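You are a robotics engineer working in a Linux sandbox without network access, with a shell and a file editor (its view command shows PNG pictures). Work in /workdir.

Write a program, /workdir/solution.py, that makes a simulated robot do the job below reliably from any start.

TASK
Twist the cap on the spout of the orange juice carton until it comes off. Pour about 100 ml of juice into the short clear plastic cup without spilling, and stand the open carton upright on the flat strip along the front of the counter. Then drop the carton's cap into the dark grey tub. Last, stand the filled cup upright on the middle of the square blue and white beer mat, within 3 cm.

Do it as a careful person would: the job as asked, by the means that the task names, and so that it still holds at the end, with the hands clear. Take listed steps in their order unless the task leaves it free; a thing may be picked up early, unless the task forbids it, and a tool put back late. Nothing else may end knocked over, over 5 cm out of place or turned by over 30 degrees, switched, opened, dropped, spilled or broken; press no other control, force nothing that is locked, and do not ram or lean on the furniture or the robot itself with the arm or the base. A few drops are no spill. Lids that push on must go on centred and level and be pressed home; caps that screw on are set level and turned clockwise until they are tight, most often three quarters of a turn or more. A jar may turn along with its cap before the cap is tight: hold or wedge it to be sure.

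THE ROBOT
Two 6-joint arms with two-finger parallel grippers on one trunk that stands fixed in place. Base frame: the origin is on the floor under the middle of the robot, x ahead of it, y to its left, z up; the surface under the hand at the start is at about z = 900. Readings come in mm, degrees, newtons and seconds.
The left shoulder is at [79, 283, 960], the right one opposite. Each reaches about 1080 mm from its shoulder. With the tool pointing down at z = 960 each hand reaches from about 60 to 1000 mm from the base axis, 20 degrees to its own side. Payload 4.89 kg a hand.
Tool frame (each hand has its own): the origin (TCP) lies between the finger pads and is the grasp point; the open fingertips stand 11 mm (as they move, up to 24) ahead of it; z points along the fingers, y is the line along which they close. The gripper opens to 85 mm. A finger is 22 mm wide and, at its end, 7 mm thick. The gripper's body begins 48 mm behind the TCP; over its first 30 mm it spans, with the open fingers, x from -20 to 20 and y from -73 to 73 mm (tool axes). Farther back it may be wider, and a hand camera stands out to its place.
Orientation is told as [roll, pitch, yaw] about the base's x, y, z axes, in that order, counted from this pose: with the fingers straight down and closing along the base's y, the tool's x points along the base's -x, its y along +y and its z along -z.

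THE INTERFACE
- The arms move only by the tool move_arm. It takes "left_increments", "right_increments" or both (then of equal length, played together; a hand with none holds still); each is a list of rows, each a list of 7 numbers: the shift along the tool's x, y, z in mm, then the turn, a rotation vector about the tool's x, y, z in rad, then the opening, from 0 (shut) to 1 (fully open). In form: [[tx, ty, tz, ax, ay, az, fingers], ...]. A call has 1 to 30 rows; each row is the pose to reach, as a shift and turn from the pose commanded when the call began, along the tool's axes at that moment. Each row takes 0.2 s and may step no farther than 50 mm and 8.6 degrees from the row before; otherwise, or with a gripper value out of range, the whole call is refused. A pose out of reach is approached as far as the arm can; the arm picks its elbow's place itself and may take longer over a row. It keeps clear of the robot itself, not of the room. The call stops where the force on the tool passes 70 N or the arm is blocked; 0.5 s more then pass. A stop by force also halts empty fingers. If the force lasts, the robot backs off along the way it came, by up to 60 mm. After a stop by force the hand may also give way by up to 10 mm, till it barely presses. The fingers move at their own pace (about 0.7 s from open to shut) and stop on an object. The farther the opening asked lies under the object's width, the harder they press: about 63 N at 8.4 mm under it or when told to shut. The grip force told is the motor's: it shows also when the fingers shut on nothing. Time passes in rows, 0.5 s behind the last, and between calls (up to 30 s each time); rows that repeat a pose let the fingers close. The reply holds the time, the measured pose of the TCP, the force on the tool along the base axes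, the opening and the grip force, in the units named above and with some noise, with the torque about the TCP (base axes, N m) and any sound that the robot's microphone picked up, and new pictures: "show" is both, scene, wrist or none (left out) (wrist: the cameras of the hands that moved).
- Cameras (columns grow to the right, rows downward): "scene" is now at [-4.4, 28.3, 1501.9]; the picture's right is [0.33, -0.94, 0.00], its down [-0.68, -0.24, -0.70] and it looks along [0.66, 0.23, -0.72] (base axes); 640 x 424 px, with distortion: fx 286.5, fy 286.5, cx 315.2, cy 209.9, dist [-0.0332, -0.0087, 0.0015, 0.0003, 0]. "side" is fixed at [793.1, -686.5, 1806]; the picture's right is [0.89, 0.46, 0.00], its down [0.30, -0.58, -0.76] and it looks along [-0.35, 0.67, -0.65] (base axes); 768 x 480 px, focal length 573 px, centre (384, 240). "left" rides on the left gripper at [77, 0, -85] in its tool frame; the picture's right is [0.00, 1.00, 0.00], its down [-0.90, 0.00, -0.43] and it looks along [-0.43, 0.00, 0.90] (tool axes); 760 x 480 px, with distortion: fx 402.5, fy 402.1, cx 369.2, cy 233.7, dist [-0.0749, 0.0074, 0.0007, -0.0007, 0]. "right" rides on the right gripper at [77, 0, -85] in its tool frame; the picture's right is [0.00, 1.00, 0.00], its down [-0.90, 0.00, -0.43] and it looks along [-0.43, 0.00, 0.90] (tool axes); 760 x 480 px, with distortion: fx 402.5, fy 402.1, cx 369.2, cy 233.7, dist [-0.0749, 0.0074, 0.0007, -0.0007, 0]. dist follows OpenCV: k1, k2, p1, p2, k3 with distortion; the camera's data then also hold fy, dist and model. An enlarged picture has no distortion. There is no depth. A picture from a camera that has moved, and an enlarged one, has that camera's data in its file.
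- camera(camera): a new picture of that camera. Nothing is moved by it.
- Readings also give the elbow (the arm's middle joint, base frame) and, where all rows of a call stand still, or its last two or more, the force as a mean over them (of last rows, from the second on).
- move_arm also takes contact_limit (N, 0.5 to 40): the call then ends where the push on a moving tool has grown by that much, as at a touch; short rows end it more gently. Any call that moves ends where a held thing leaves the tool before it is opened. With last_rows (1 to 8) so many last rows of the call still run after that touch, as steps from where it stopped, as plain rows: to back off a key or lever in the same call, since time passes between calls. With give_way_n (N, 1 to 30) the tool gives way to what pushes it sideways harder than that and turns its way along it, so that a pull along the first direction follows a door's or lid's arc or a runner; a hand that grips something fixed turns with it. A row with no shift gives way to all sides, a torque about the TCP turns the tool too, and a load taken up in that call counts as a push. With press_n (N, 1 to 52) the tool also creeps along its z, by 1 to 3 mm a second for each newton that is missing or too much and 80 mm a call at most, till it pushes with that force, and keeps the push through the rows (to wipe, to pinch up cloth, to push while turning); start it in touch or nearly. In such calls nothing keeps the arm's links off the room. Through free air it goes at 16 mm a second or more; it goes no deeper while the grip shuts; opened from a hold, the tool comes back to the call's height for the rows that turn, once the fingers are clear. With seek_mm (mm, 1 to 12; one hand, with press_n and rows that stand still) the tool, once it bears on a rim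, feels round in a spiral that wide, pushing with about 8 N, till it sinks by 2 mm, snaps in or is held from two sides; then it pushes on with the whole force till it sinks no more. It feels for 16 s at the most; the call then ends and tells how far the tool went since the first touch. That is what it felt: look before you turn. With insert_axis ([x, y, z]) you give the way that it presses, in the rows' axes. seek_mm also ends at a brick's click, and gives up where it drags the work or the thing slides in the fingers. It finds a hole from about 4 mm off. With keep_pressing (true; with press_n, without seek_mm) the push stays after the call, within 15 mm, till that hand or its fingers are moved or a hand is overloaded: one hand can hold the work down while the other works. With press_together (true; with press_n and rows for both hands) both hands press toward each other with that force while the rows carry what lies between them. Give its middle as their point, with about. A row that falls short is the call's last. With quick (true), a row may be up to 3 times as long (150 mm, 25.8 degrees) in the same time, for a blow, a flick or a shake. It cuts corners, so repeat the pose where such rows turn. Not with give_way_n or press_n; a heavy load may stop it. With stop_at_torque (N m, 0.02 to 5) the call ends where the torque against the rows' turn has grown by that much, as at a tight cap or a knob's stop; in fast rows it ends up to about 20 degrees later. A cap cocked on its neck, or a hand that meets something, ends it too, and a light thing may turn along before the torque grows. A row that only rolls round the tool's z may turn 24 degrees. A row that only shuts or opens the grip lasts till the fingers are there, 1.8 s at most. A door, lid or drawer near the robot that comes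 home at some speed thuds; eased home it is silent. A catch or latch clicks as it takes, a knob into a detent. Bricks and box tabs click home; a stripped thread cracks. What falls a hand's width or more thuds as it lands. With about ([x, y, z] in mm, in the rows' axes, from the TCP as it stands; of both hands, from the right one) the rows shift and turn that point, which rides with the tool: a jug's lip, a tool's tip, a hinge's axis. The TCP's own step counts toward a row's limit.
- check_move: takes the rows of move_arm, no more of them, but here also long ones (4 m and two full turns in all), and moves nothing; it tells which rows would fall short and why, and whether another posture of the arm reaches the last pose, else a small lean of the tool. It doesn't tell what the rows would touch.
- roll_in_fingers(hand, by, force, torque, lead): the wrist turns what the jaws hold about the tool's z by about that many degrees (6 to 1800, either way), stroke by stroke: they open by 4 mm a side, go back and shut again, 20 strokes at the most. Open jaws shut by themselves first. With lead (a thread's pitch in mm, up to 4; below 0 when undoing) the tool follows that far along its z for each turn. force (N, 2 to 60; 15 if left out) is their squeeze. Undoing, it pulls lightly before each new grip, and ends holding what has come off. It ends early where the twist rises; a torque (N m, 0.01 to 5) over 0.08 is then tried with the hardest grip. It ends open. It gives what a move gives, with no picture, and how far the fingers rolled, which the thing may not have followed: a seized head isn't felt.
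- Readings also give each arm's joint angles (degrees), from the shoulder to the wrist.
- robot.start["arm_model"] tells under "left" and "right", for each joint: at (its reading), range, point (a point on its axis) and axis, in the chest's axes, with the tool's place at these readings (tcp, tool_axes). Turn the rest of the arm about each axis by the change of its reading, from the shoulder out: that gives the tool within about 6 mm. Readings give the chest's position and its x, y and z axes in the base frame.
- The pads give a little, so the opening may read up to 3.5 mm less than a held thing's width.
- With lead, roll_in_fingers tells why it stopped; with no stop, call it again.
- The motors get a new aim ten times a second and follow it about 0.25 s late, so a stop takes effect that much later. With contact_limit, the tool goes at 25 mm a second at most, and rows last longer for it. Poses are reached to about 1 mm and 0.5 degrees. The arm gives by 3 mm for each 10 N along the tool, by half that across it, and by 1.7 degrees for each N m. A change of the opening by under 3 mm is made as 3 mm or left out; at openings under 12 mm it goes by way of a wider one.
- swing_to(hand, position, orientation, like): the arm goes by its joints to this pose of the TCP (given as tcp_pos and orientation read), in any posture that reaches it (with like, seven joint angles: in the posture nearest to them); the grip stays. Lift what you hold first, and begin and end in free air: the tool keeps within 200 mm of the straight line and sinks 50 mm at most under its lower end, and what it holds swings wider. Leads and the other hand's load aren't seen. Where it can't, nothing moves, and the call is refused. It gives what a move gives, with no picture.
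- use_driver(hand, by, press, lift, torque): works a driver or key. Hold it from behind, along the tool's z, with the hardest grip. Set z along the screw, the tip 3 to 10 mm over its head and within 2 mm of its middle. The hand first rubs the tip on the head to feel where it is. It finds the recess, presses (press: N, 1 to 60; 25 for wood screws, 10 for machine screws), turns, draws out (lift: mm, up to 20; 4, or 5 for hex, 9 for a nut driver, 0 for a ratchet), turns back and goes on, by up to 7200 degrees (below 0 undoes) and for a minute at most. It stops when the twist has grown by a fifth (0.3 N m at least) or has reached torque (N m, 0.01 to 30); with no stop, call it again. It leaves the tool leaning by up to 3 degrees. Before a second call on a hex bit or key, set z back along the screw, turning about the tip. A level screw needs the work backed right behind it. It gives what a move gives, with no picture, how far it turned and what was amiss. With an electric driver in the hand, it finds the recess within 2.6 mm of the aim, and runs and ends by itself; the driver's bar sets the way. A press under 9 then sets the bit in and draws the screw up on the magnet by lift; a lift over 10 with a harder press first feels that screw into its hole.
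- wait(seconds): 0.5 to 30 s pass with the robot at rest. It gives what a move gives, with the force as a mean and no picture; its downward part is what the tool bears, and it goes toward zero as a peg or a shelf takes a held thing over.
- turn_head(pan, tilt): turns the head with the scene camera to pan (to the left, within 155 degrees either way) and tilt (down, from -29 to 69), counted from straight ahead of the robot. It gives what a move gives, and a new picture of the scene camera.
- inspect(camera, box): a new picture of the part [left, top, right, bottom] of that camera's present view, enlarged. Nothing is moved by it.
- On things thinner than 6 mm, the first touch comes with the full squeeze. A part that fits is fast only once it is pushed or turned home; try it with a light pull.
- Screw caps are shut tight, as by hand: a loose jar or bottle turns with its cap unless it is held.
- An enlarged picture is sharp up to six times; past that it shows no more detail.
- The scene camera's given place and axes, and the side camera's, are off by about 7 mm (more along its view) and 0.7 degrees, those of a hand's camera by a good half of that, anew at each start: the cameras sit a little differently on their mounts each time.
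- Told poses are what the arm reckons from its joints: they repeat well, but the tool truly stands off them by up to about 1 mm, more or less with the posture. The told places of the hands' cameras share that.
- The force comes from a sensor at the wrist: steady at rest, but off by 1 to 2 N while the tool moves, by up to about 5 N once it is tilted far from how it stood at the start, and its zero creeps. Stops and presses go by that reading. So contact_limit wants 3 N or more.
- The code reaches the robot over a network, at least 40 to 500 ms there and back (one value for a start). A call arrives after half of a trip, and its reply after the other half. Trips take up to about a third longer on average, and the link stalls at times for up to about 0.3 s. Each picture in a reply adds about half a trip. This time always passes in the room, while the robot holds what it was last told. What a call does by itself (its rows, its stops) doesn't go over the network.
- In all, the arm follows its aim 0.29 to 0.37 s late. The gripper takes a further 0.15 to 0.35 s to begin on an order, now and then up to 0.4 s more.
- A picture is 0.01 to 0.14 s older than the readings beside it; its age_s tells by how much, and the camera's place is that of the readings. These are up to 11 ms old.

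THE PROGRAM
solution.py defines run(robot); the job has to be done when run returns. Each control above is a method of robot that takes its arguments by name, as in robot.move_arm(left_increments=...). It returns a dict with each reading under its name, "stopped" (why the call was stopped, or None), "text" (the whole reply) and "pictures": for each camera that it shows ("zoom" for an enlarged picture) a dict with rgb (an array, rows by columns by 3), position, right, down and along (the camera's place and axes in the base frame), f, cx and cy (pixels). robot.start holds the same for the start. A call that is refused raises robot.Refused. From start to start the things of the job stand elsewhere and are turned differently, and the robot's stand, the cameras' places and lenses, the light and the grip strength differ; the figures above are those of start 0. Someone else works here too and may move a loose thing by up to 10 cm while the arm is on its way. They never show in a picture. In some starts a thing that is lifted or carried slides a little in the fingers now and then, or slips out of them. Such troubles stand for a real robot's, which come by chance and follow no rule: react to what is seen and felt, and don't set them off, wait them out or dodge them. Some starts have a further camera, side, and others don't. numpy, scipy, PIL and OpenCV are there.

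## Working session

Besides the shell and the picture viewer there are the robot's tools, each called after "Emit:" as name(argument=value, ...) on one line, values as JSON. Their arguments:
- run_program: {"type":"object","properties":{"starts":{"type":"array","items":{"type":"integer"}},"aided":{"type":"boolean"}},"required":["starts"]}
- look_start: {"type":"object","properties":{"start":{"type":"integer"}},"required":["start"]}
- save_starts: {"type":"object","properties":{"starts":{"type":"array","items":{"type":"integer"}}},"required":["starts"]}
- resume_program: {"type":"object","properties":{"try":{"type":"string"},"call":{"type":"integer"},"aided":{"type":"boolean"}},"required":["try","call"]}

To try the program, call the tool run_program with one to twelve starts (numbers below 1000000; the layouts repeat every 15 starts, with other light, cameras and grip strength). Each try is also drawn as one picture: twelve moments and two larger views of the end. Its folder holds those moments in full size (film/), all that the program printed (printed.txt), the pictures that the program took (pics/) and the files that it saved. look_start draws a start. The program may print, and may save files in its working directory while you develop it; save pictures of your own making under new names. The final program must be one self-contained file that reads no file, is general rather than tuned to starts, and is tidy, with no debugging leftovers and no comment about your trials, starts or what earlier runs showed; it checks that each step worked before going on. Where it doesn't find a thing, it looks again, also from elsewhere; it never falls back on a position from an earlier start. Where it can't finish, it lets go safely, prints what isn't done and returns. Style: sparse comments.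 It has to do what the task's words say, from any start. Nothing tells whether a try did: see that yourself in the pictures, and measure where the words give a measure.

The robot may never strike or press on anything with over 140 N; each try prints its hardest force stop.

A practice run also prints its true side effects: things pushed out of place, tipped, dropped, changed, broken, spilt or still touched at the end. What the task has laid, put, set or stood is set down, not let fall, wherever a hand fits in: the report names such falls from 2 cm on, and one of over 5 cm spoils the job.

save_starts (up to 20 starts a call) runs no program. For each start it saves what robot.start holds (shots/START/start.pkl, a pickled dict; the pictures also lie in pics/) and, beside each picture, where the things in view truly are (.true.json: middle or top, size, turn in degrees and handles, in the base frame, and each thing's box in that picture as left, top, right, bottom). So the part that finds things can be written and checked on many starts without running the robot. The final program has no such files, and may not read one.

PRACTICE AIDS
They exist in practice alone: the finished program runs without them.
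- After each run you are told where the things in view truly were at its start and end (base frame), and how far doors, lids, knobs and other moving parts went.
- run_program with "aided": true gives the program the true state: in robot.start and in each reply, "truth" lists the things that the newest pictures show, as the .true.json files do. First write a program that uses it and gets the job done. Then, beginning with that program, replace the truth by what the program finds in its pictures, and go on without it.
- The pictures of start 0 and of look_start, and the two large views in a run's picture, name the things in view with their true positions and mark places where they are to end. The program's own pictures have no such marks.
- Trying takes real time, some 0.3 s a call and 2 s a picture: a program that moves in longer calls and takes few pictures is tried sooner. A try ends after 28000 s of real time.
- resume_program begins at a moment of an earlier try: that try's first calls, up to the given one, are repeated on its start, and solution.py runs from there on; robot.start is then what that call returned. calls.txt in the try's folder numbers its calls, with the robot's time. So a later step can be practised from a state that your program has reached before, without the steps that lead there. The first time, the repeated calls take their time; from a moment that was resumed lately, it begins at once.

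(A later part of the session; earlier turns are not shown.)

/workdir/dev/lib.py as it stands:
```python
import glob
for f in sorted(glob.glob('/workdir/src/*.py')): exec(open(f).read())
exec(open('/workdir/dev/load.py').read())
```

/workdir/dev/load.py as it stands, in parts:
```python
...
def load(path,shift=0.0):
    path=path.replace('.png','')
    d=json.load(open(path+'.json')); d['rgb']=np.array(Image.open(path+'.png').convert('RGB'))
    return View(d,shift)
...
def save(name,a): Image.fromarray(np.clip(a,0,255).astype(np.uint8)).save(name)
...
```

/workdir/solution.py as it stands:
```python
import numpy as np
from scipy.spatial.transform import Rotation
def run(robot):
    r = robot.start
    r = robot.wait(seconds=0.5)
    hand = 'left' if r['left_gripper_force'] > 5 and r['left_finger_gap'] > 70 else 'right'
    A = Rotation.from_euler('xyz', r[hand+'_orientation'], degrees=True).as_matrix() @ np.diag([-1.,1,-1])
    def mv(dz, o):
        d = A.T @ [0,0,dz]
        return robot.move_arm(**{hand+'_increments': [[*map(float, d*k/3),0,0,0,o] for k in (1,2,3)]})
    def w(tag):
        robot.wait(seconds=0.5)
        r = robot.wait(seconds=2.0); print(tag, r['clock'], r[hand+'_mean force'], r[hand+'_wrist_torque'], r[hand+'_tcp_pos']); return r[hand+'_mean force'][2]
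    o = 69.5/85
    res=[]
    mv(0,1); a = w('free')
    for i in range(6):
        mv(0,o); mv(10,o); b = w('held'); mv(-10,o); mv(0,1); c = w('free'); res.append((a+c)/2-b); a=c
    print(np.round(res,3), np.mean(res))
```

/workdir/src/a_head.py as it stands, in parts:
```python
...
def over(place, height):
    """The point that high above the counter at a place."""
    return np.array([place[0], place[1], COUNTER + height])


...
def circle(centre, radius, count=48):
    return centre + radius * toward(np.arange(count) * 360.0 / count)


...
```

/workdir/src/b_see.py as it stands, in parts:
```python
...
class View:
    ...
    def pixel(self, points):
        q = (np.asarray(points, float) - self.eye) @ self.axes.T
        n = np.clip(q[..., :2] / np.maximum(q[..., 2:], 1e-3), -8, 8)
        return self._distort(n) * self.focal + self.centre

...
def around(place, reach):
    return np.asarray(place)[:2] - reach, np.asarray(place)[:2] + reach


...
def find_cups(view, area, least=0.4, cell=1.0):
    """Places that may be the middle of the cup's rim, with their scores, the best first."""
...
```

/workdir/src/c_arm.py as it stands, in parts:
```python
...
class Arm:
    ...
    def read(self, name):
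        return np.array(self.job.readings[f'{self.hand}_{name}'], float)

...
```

Emit:
resume_program(try="010_start1", call=122)

```text
start 1: the program ran to its end; ended at 354 s after 52 calls; force stops 0; side effects: none; picture: runs/011_start1/film.png
truly, at the start (base frame, mm): juice carton middle [483.0, 145.0, 1016.0], turned 53.0 degrees; plastic cup middle [994.0, 248.0, 933.0], turned -90.0 degrees; counter front strip top [410.0, -300.0, 900.0], turned -90.0 degrees; lid middle [483.0, 145.0, 1131.0], turned 53.0 degrees; scrap tub middle [375.0, 563.0, 938.0], turned -152.0 degrees; beer mat middle [328.0, -134.0, 901.0], turned -124.0 degrees
truly, at the end (base frame, mm): juice carton middle [415.0, 297.0, 1016.0], turned 63.0 degrees; plastic cup middle [577.0, 164.0, 938.0], turned -107.0 degrees; counter front strip top [410.0, -300.0, 900.0], turned -90.0 degrees; lid middle [378.0, 564.0, 916.0], turned -54.0 degrees; scrap tub middle [375.0, 563.0, 938.0], turned -152.0 degrees; beer mat middle [328.0, -134.0, 901.0], turned -124.0 degrees; small block middle [666.0, 460.0, 922.0], turned -76.0 degrees; first lane key middle [303.0, 262.0, 775.0], slid to -0.0 (shut 0.0, open 5.0); second lane key middle [303.0, 21.0, 775.0], slid to -0.0 (shut 0.0, open 5.0); crown cap middle [392.0, 553.0, 907.0], turned -152.0 degrees; crown cap middle [357.0, 554.0, 907.0], turned -152.0 degrees; crown cap middle [375.0, 583.0, 907.0], turned -152.0 degrees; second cup carrier middle [968.0, 14.0, 886.0], slid to 0.0 (shut 0.0, open 368.0); first cup carrier middle [995.0, 248.0, 886.0], slid to 0.0 (shut 0.0, open 395.0)
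truly, parts that move: sugar syrup pump slides from 0 (shut) to 13 (open) mm: -0 at the start, -0 to -0 on the way, -0 at the end; second lane key slides from 0 (shut) to 5 (open) mm: -0 at the start, -0 to -0 on the way, -0 at the end; first lane key slides from 0 (shut) to 5 (open) mm: -0 at the start, -0 to -0 on the way, -0 at the end; third lane key slides from 0 (shut) to 5 (open) mm: -0 at the start, -0 to -0 on the way, -0 at the end; first cup carrier slides from 0 (shut) to 395 (open) mm: 0 at the start, 0 to 0 on the way, 0 at the end; second cup carrier slides from 0 (shut) to 368 (open) mm: 0 at the start, 0 to 0 on the way, 0 at the end; third cup carrier slides from 0 (shut) to 318 (open) mm: 0 at the start, 0 to 0 on the way, 0 at the end; main switch turns from 0 (shut) to 90 (open) degrees: 0 at the start, 0 to 0 on the way, 0 at the end
free 269.8 [1.32, 0.34, 1.38] [-0.11, 0.31, 0.1] [569.1, 156.7, 954.2]
held 277.1 [1.23, 0.65, -0.07] [-0.11, 0.27, 0.06] [569.2, 156.5, 964.2]
free 284.0 [1.33, 0.46, 1.93] [-0.16, 0.35, 0.11] [569.8, 156.6, 954.0]
held 291.1 [1.29, 0.47, 0.09] [-0.11, 0.27, 0.03] [569.4, 156.5, 963.9]
free 298.0 [1.52, 0.27, 1.98] [-0.19, 0.39, 0.16] [569.7, 156.7, 953.6]
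held 305.1 [1.48, 0.48, -0.2] [-0.11, 0.29, 0.09] [569.4, 156.6, 963.8]
free 312.0 [1.27, 0.37, 1.74] [-0.14, 0.3, 0.08] [569.9, 156.8, 954.5]
held 318.9 [1.61, 0.43, 0.07] [-0.09, 0.3, 0.08] [569.6, 156.5, 964.0]
free 325.8 [1.64, 0.54, 1.55] [-0.11, 0.3, 0.12] [569.8, 156.7, 954.2]
held 333.0 [1.5, 0.61, -0.23] [-0.08, 0.25, 0.08] [569.5, 156.5, 963.5]
free 339.7 [1.33, 0.51, 1.87] [-0.17, 0.35, 0.09] [570.0, 156.7, 954.8]
held 346.6 [1.62, 0.32, -0.11] [-0.09, 0.28, 0.12] [569.5, 157.2, 964.2]
free 353.5 [1.51, 0.73, 1.68] [-0.19, 0.33, 0.05] [569.6, 156.6, 954.1]
[1.725 1.865 2.06  1.575 1.94  1.885] 1.8416666666666668
```

Emit:
resume_program(try="010_start1", call=35)

```text
start 1: the program ran to its end; ended at 172 s after 52 calls; force stops 0; side effects: juice is still touched; picture: runs/012_start1/film.png
truly, at the start (base frame, mm): juice carton middle [483.0, 145.0, 1016.0], turned 53.0 degrees; plastic cup middle [994.0, 248.0, 933.0], turned -90.0 degrees; counter front strip top [410.0, -300.0, 900.0], turned -90.0 degrees; lid middle [483.0, 145.0, 1131.0], turned 53.0 degrees; scrap tub middle [375.0, 563.0, 938.0], turned -152.0 degrees; beer mat middle [328.0, -134.0, 901.0], turned -124.0 degrees
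truly, at the end (base frame, mm): juice carton middle [455.0, -19.0, 1016.0], turned 46.0 degrees; plastic cup middle [572.0, 160.0, 938.0], turned -105.0 degrees; counter front strip top [410.0, -300.0, 900.0], turned -90.0 degrees; lid middle [455.0, -19.0, 1131.0], turned 46.0 degrees; scrap tub middle [375.0, 563.0, 938.0], turned -152.0 degrees; beer mat middle [328.0, -134.0, 901.0], turned -124.0 degrees; second lane key middle [303.0, 21.0, 775.0], slid to -0.0 (shut 0.0, open 5.0); small block middle [666.0, 460.0, 922.0], turned -76.0 degrees; first lane key middle [303.0, 262.0, 775.0], slid to -0.0 (shut 0.0, open 5.0); third lane key middle [303.0, -214.0, 775.0], slid to -0.0 (shut 0.0, open 5.0); crown cap middle [392.0, 552.0, 907.0], turned -152.0 degrees; second cup carrier middle [968.0, 14.0, 886.0], slid to 0.0 (shut 0.0, open 368.0); first cup carrier middle [995.0, 248.0, 886.0], slid to 0.0 (shut 0.0, open 395.0); crown cap middle [357.0, 554.0, 907.0], turned -152.0 degrees
truly, parts that move: sugar syrup pump slides from 0 (shut) to 13 (open) mm: -0 at the start, -0 to -0 on the way, -0 at the end; second lane key slides from 0 (shut) to 5 (open) mm: -0 at the start, -0 to -0 on the way, -0 at the end; first lane key slides from 0 (shut) to 5 (open) mm: -0 at the start, -0 to -0 on the way, -0 at the end; third lane key slides from 0 (shut) to 5 (open) mm: -0 at the start, -0 to -0 on the way, -0 at the end; first cup carrier slides from 0 (shut) to 395 (open) mm: 0 at the start, 0 to 0 on the way, 0 at the end; second cup carrier slides from 0 (shut) to 368 (open) mm: 0 at the start, 0 to 0 on the way, 0 at the end; third cup carrier slides from 0 (shut) to 318 (open) mm: 0 at the start, 0 to 0 on the way, 0 at the end
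free 87.8 [-1.7, 4.01, -0.33] [-0.26, -0.11, -0.3] [566.5, 161.8, 953.3]
held 95.4 [-2.29, 3.9, -0.87] [-0.28, -0.23, -0.19] [566.7, 162.1, 963.2]
free 102.3 [-2.12, 3.45, -0.57] [-0.21, -0.16, -0.13] [566.9, 162.1, 953.3]
held 109.5 [-1.95, 4.07, -0.45] [-0.26, -0.15, -0.25] [566.7, 162.4, 963.2]
free 116.4 [-2.09, 3.92, -0.07] [-0.2, -0.09, -0.15] [567.0, 162.2, 953.2]
held 123.9 [-1.95, 3.76, -0.65] [-0.24, -0.15, -0.24] [566.8, 162.5, 963.2]
free 130.9 [-2.12, 3.79, -0.02] [-0.23, -0.1, -0.21] [566.6, 162.5, 953.3]
held 137.8 [-2.05, 3.62, -1.07] [-0.27, -0.2, -0.25] [566.4, 162.6, 963.0]
free 144.5 [-2.07, 4.12, -0.28] [-0.23, -0.14, -0.2] [567.1, 162.7, 953.5]
held 151.4 [-1.97, 3.84, -0.45] [-0.23, -0.16, -0.22] [566.8, 162.2, 963.6]
free 158.4 [-1.74, 4.01, -0.07] [-0.21, -0.07, -0.22] [566.9, 161.9, 952.9]
held 165.5 [-1.93, 3.96, -1.09] [-0.27, -0.22, -0.22] [566.5, 162.4, 963.2]
free 172.4 [-1.92, 4.0, -0.26] [-0.25, -0.11, -0.27] [566.3, 162.2, 953.8]
[0.42  0.13  0.605 0.92  0.275 0.925] 0.5458333333333334
```

```bash
cd /workdir && cat > dev/weigh.py <<'E'
import numpy as np
from scipy.spatial.transform import Rotation
def run(robot):
    r = robot.wait(seconds=0.5)
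    hand = 'left' if r['left_gripper_force'] > 5 and r['left_finger_gap'] > 70 else 'right'
    A = Rotation.from_euler('xyz', r[hand+'_orientation'], degrees=True).as_matrix() @ np.diag([-1.,1,-1])
    def mv(dz, o):
        d = A.T @ [0,0,dz]
        return robot.move_arm(**{hand+'_increments': [[*map(float, d*k/3),0,0,0,o] for k in (1,2,3)]})
    def w(tag):
        out=[]
        for i in range(3):
            r = robot.wait(seconds=1.0); out.append(r[hand+'_mean force'][2])
        print(tag, r['clock'], out, r[hand+'_tcp_pos']); return np.mean(out[1:])
    o = 69.5/85
    res=[]
    mv(0,1)
    for i in range(10):
        mv(0,o); mv(4,o); b = w('held'); mv(0,1); c = w('free'); res.append(c-b); mv(-4,1)
    print(np.round(res,3), np.mean(res))
    robot.inspect(camera='scene', box=[200,130,330,260])
E
cp dev/weigh.py solution.py
```

```text
(no output)
```

Emit:
resume_program(try="010_start1", call=122)

```text
start 1: the program ran to its end; ended at 429 s after 103 calls; force stops 0; side effects: none; picture: runs/013_start1/film.png
truly, at the start (base frame, mm): juice carton middle [483.0, 145.0, 1016.0], turned 53.0 degrees; plastic cup middle [994.0, 248.0, 933.0], turned -90.0 degrees; counter front strip top [410.0, -300.0, 900.0], turned -90.0 degrees; lid middle [483.0, 145.0, 1131.0], turned 53.0 degrees; scrap tub middle [375.0, 563.0, 938.0], turned -152.0 degrees; beer mat middle [328.0, -134.0, 901.0], turned -124.0 degrees
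truly, at the end (base frame, mm): juice carton middle [415.0, 297.0, 1016.0], turned 63.0 degrees; plastic cup middle [568.0, 154.0, 938.0], turned -105.0 degrees; counter front strip top [410.0, -300.0, 900.0], turned -90.0 degrees; lid middle [378.0, 564.0, 916.0], turned -54.0 degrees; scrap tub middle [375.0, 563.0, 938.0], turned -152.0 degrees; beer mat middle [328.0, -134.0, 901.0], turned -124.0 degrees; small block middle [666.0, 460.0, 922.0], turned -76.0 degrees; first lane key middle [303.0, 262.0, 775.0], slid to -0.0 (shut 0.0, open 5.0); second lane key middle [303.0, 21.0, 775.0], slid to -0.0 (shut 0.0, open 5.0); crown cap middle [392.0, 553.0, 907.0], turned -152.0 degrees; crown cap middle [357.0, 554.0, 907.0], turned -152.0 degrees; crown cap middle [375.0, 583.0, 907.0], turned -152.0 degrees; second cup carrier middle [968.0, 14.0, 886.0], slid to 0.0 (shut 0.0, open 368.0); first cup carrier middle [995.0, 248.0, 886.0], slid to 0.0 (shut 0.0, open 395.0)
truly, parts that move: first lane key slides from 0 (shut) to 5 (open) mm: -0 at the start, -0 to -0 on the way, -0 at the end; second lane key slides from 0 (shut) to 5 (open) mm: -0 at the start, -0 to -0 on the way, -0 at the end; second cup carrier slides from 0 (shut) to 368 (open) mm: 0 at the start, 0 to 0 on the way, 0 at the end; first cup carrier slides from 0 (shut) to 395 (open) mm: 0 at the start, 0 to 0 on the way, 0 at the end
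held 274.6 [-0.1, -0.12, -0.13] [570.0, 156.6, 957.7]
free 281.3 [0.95, 0.94, 0.96] [570.0, 156.5, 957.6]
held 291.0 [0.17, 0.11, 0.08] [569.4, 157.0, 957.6]
free 297.6 [1.35, 1.34, 1.32] [569.4, 157.0, 957.6]
held 307.2 [0.06, 0.05, 0.05] [569.3, 156.6, 958.0]
free 314.1 [1.23, 1.24, 1.26] [569.3, 156.6, 958.0]
held 323.7 [0.14, 0.15, 0.15] [569.8, 156.2, 958.0]
free 330.3 [1.38, 1.43, 1.41] [569.8, 156.2, 958.0]
held 340.0 [0.21, 0.22, 0.2] [569.3, 156.6, 958.0]
free 346.7 [1.45, 1.43, 1.36] [569.3, 156.6, 958.0]
held 356.1 [-0.03, -0.01, 0.0] [569.4, 156.3, 957.4]
free 362.8 [1.24, 1.21, 1.23] [569.2, 156.3, 958.0]
held 372.3 [-0.01, -0.04, -0.03] [569.7, 156.9, 957.8]
free 378.9 [1.15, 1.16, 1.17] [569.6, 156.7, 958.5]
held 388.6 [0.22, 0.19, 0.22] [569.4, 156.7, 957.7]
free 395.3 [1.45, 1.46, 1.44] [569.4, 156.7, 957.7]
held 404.7 [0.06, 0.05, 0.0] [569.4, 157.0, 958.0]
free 411.4 [1.56, 1.54, 1.52] [569.5, 157.0, 958.0]
held 421.0 [0.27, 0.22, 0.23] [569.9, 156.2, 957.7]
free 427.6 [1.23, 1.2, 1.22] [569.9, 156.2, 957.7]
[1.075 1.235 1.2   1.27  1.185 1.225 1.2   1.245 1.505 0.985] 1.2125
```

Emit:
resume_program(try="010_start1", call=35)

```text
start 1: the program ran to its end; ended at 247 s after 103 calls; force stops 0; side effects: lane cup is still touched; juice is still touched; picture: runs/014_start1/film.png
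truly, at the start (base frame, mm): juice carton middle [483.0, 145.0, 1016.0], turned 53.0 degrees; plastic cup middle [994.0, 248.0, 933.0], turned -90.0 degrees; counter front strip top [410.0, -300.0, 900.0], turned -90.0 degrees; lid middle [483.0, 145.0, 1131.0], turned 53.0 degrees; scrap tub middle [375.0, 563.0, 938.0], turned -152.0 degrees; beer mat middle [328.0, -134.0, 901.0], turned -124.0 degrees
truly, at the end (base frame, mm): juice carton middle [455.0, -19.0, 1016.0], turned 46.0 degrees; plastic cup middle [565.0, 165.0, 938.0], turned -107.0 degrees; counter front strip top [410.0, -300.0, 900.0], turned -90.0 degrees; lid middle [455.0, -19.0, 1131.0], turned 46.0 degrees; scrap tub middle [375.0, 563.0, 938.0], turned -152.0 degrees; beer mat middle [328.0, -134.0, 901.0], turned -124.0 degrees; second lane key middle [303.0, 21.0, 775.0], slid to -0.0 (shut 0.0, open 5.0); small block middle [666.0, 460.0, 922.0], turned -76.0 degrees; first lane key middle [303.0, 262.0, 775.0], slid to -0.0 (shut 0.0, open 5.0); third lane key middle [303.0, -214.0, 775.0], slid to -0.0 (shut 0.0, open 5.0); second cup carrier middle [968.0, 14.0, 886.0], slid to 0.0 (shut 0.0, open 368.0); first cup carrier middle [995.0, 248.0, 886.0], slid to 0.0 (shut 0.0, open 395.0)
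truly, parts that move: second lane key slides from 0 (shut) to 5 (open) mm: -0 at the start, -0 to -0 on the way, -0 at the end; first lane key slides from 0 (shut) to 5 (open) mm: -0 at the start, -0 to -0 on the way, -0 at the end; third lane key slides from 0 (shut) to 5 (open) mm: -0 at the start, -0 to -0 on the way, -0 at the end; second cup carrier slides from 0 (shut) to 368 (open) mm: 0 at the start, 0 to 0 on the way, 0 at the end; first cup carrier slides from 0 (shut) to 395 (open) mm: 0 at the start, 0 to 0 on the way, 0 at the end
held 92.3 [-0.48, -0.49, -0.51] [566.6, 162.2, 957.6]
free 99.0 [-0.35, -0.38, -0.42] [566.6, 162.2, 957.6]
held 108.7 [-0.83, -0.84, -0.83] [566.4, 162.2, 956.8]
free 115.3 [-0.76, -0.74, -0.74] [566.3, 162.3, 957.7]
held 125.2 [-0.53, -0.52, -0.53] [566.7, 162.5, 957.2]
free 131.9 [-0.39, -0.38, -0.4] [566.7, 162.5, 957.2]
held 141.3 [-0.6, -0.57, -0.58] [566.3, 162.2, 957.3]
free 148.0 [-0.4, -0.47, -0.48] [566.3, 162.2, 957.3]
held 157.5 [-0.48, -0.49, -0.48] [566.5, 162.6, 957.0]
free 164.1 [-0.32, -0.33, -0.33] [566.5, 162.6, 957.1]
held 173.7 [-0.66, -0.69, -0.71] [567.1, 162.0, 957.2]
free 180.4 [-0.57, -0.58, -0.58] [567.1, 162.0, 957.2]
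held 189.8 [-0.95, -0.95, -0.98] [566.8, 162.1, 957.6]
free 196.4 [-0.85, -0.77, -0.79] [566.8, 162.1, 957.6]
held 206.0 [-0.94, -0.95, -0.94] [566.3, 162.5, 957.5]
free 212.9 [-0.77, -0.78, -0.77] [566.3, 162.5, 957.5]
held 222.5 [-0.78, -0.79, -0.79] [566.9, 162.7, 957.3]
free 229.2 [-0.65, -0.62, -0.59] [566.9, 162.7, 957.4]
held 238.9 [-0.45, -0.46, -0.44] [566.7, 162.7, 957.4]
free 245.5 [-0.18, -0.21, -0.18] [566.7, 162.7, 957.4]
[0.1   0.095 0.135 0.1   0.155 0.12  0.185 0.17  0.185 0.255] 0.15
```

```bash
cd /workdir && cat dev/load.py; cat > /tmp/ov.py <<'E'
exec(open('/workdir/dev/lib.py').read())
import json
from PIL import Image
P='/workdir/runs/010_start1/pics/'
def ov(name, shift, c, rings, box, k=4):
    v = load(P+name, shift)
    im = np.array(Image.open(P+name+'.png').convert('RGB'))
    im = np.clip(im*1.3,0,255).astype(np.uint8)
    im = cv2.resize(im, None, fx=k, fy=k, interpolation=cv2.INTER_CUBIC)
    f = find_cups(v, around(c, 30), least=0.2); print(name, f[:1]); c = f[0][0]
    for h, r in rings:
        uv = (v.pixel(circle(over(c,h), r, 36))+0.5)*k-0.5
        for p in uv: cv2.circle(im, tuple(int(round(x)) for x in p), 2, (0,255,0), -1)
    m = (v.pixel(over(c,40))*k).astype(int)
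    return im[max(m[1]-box,0):m[1]+box, m[0]-box:m[0]+box]
rings=[(0,26.5),(38.6,31.6),(75,40)]
a = ov('106_zoom', 0, (584,170), rings, 450, 3)
b = ov('143_right', 0, (573,160), rings, 450, 3)
h=min(len(a),len(b))
Image.fromarray(np.hstack([a[:h],b[:h]])).save('/tmp/o.png')
E
python3 /tmp/ov.py
```

```text
import json, glob, pickle, os
from PIL import Image
def load(path,shift=0.0):
    path=path.replace('.png','')
    d=json.load(open(path+'.json')); d['rgb']=np.array(Image.open(path+'.png').convert('RGB'))
    return View(d,shift)
def truth(s):
    th={}
    for f in glob.glob(f'/workdir/shots/{s}/pics/*.true.json'):
        for t in json.load(open(f))['things']: th[t['name']]=t
    return th
def save(name,a): Image.fromarray(np.clip(a,0,255).astype(np.uint8)).save(name)
np.set_printoptions(precision=1,suppress=True,linewidth=200)
106_zoom [(array([582., 170., 975.]), 0.43243372440338135)]
143_right [(array([571., 154., 975.]), 0.6219367980957031)]
```

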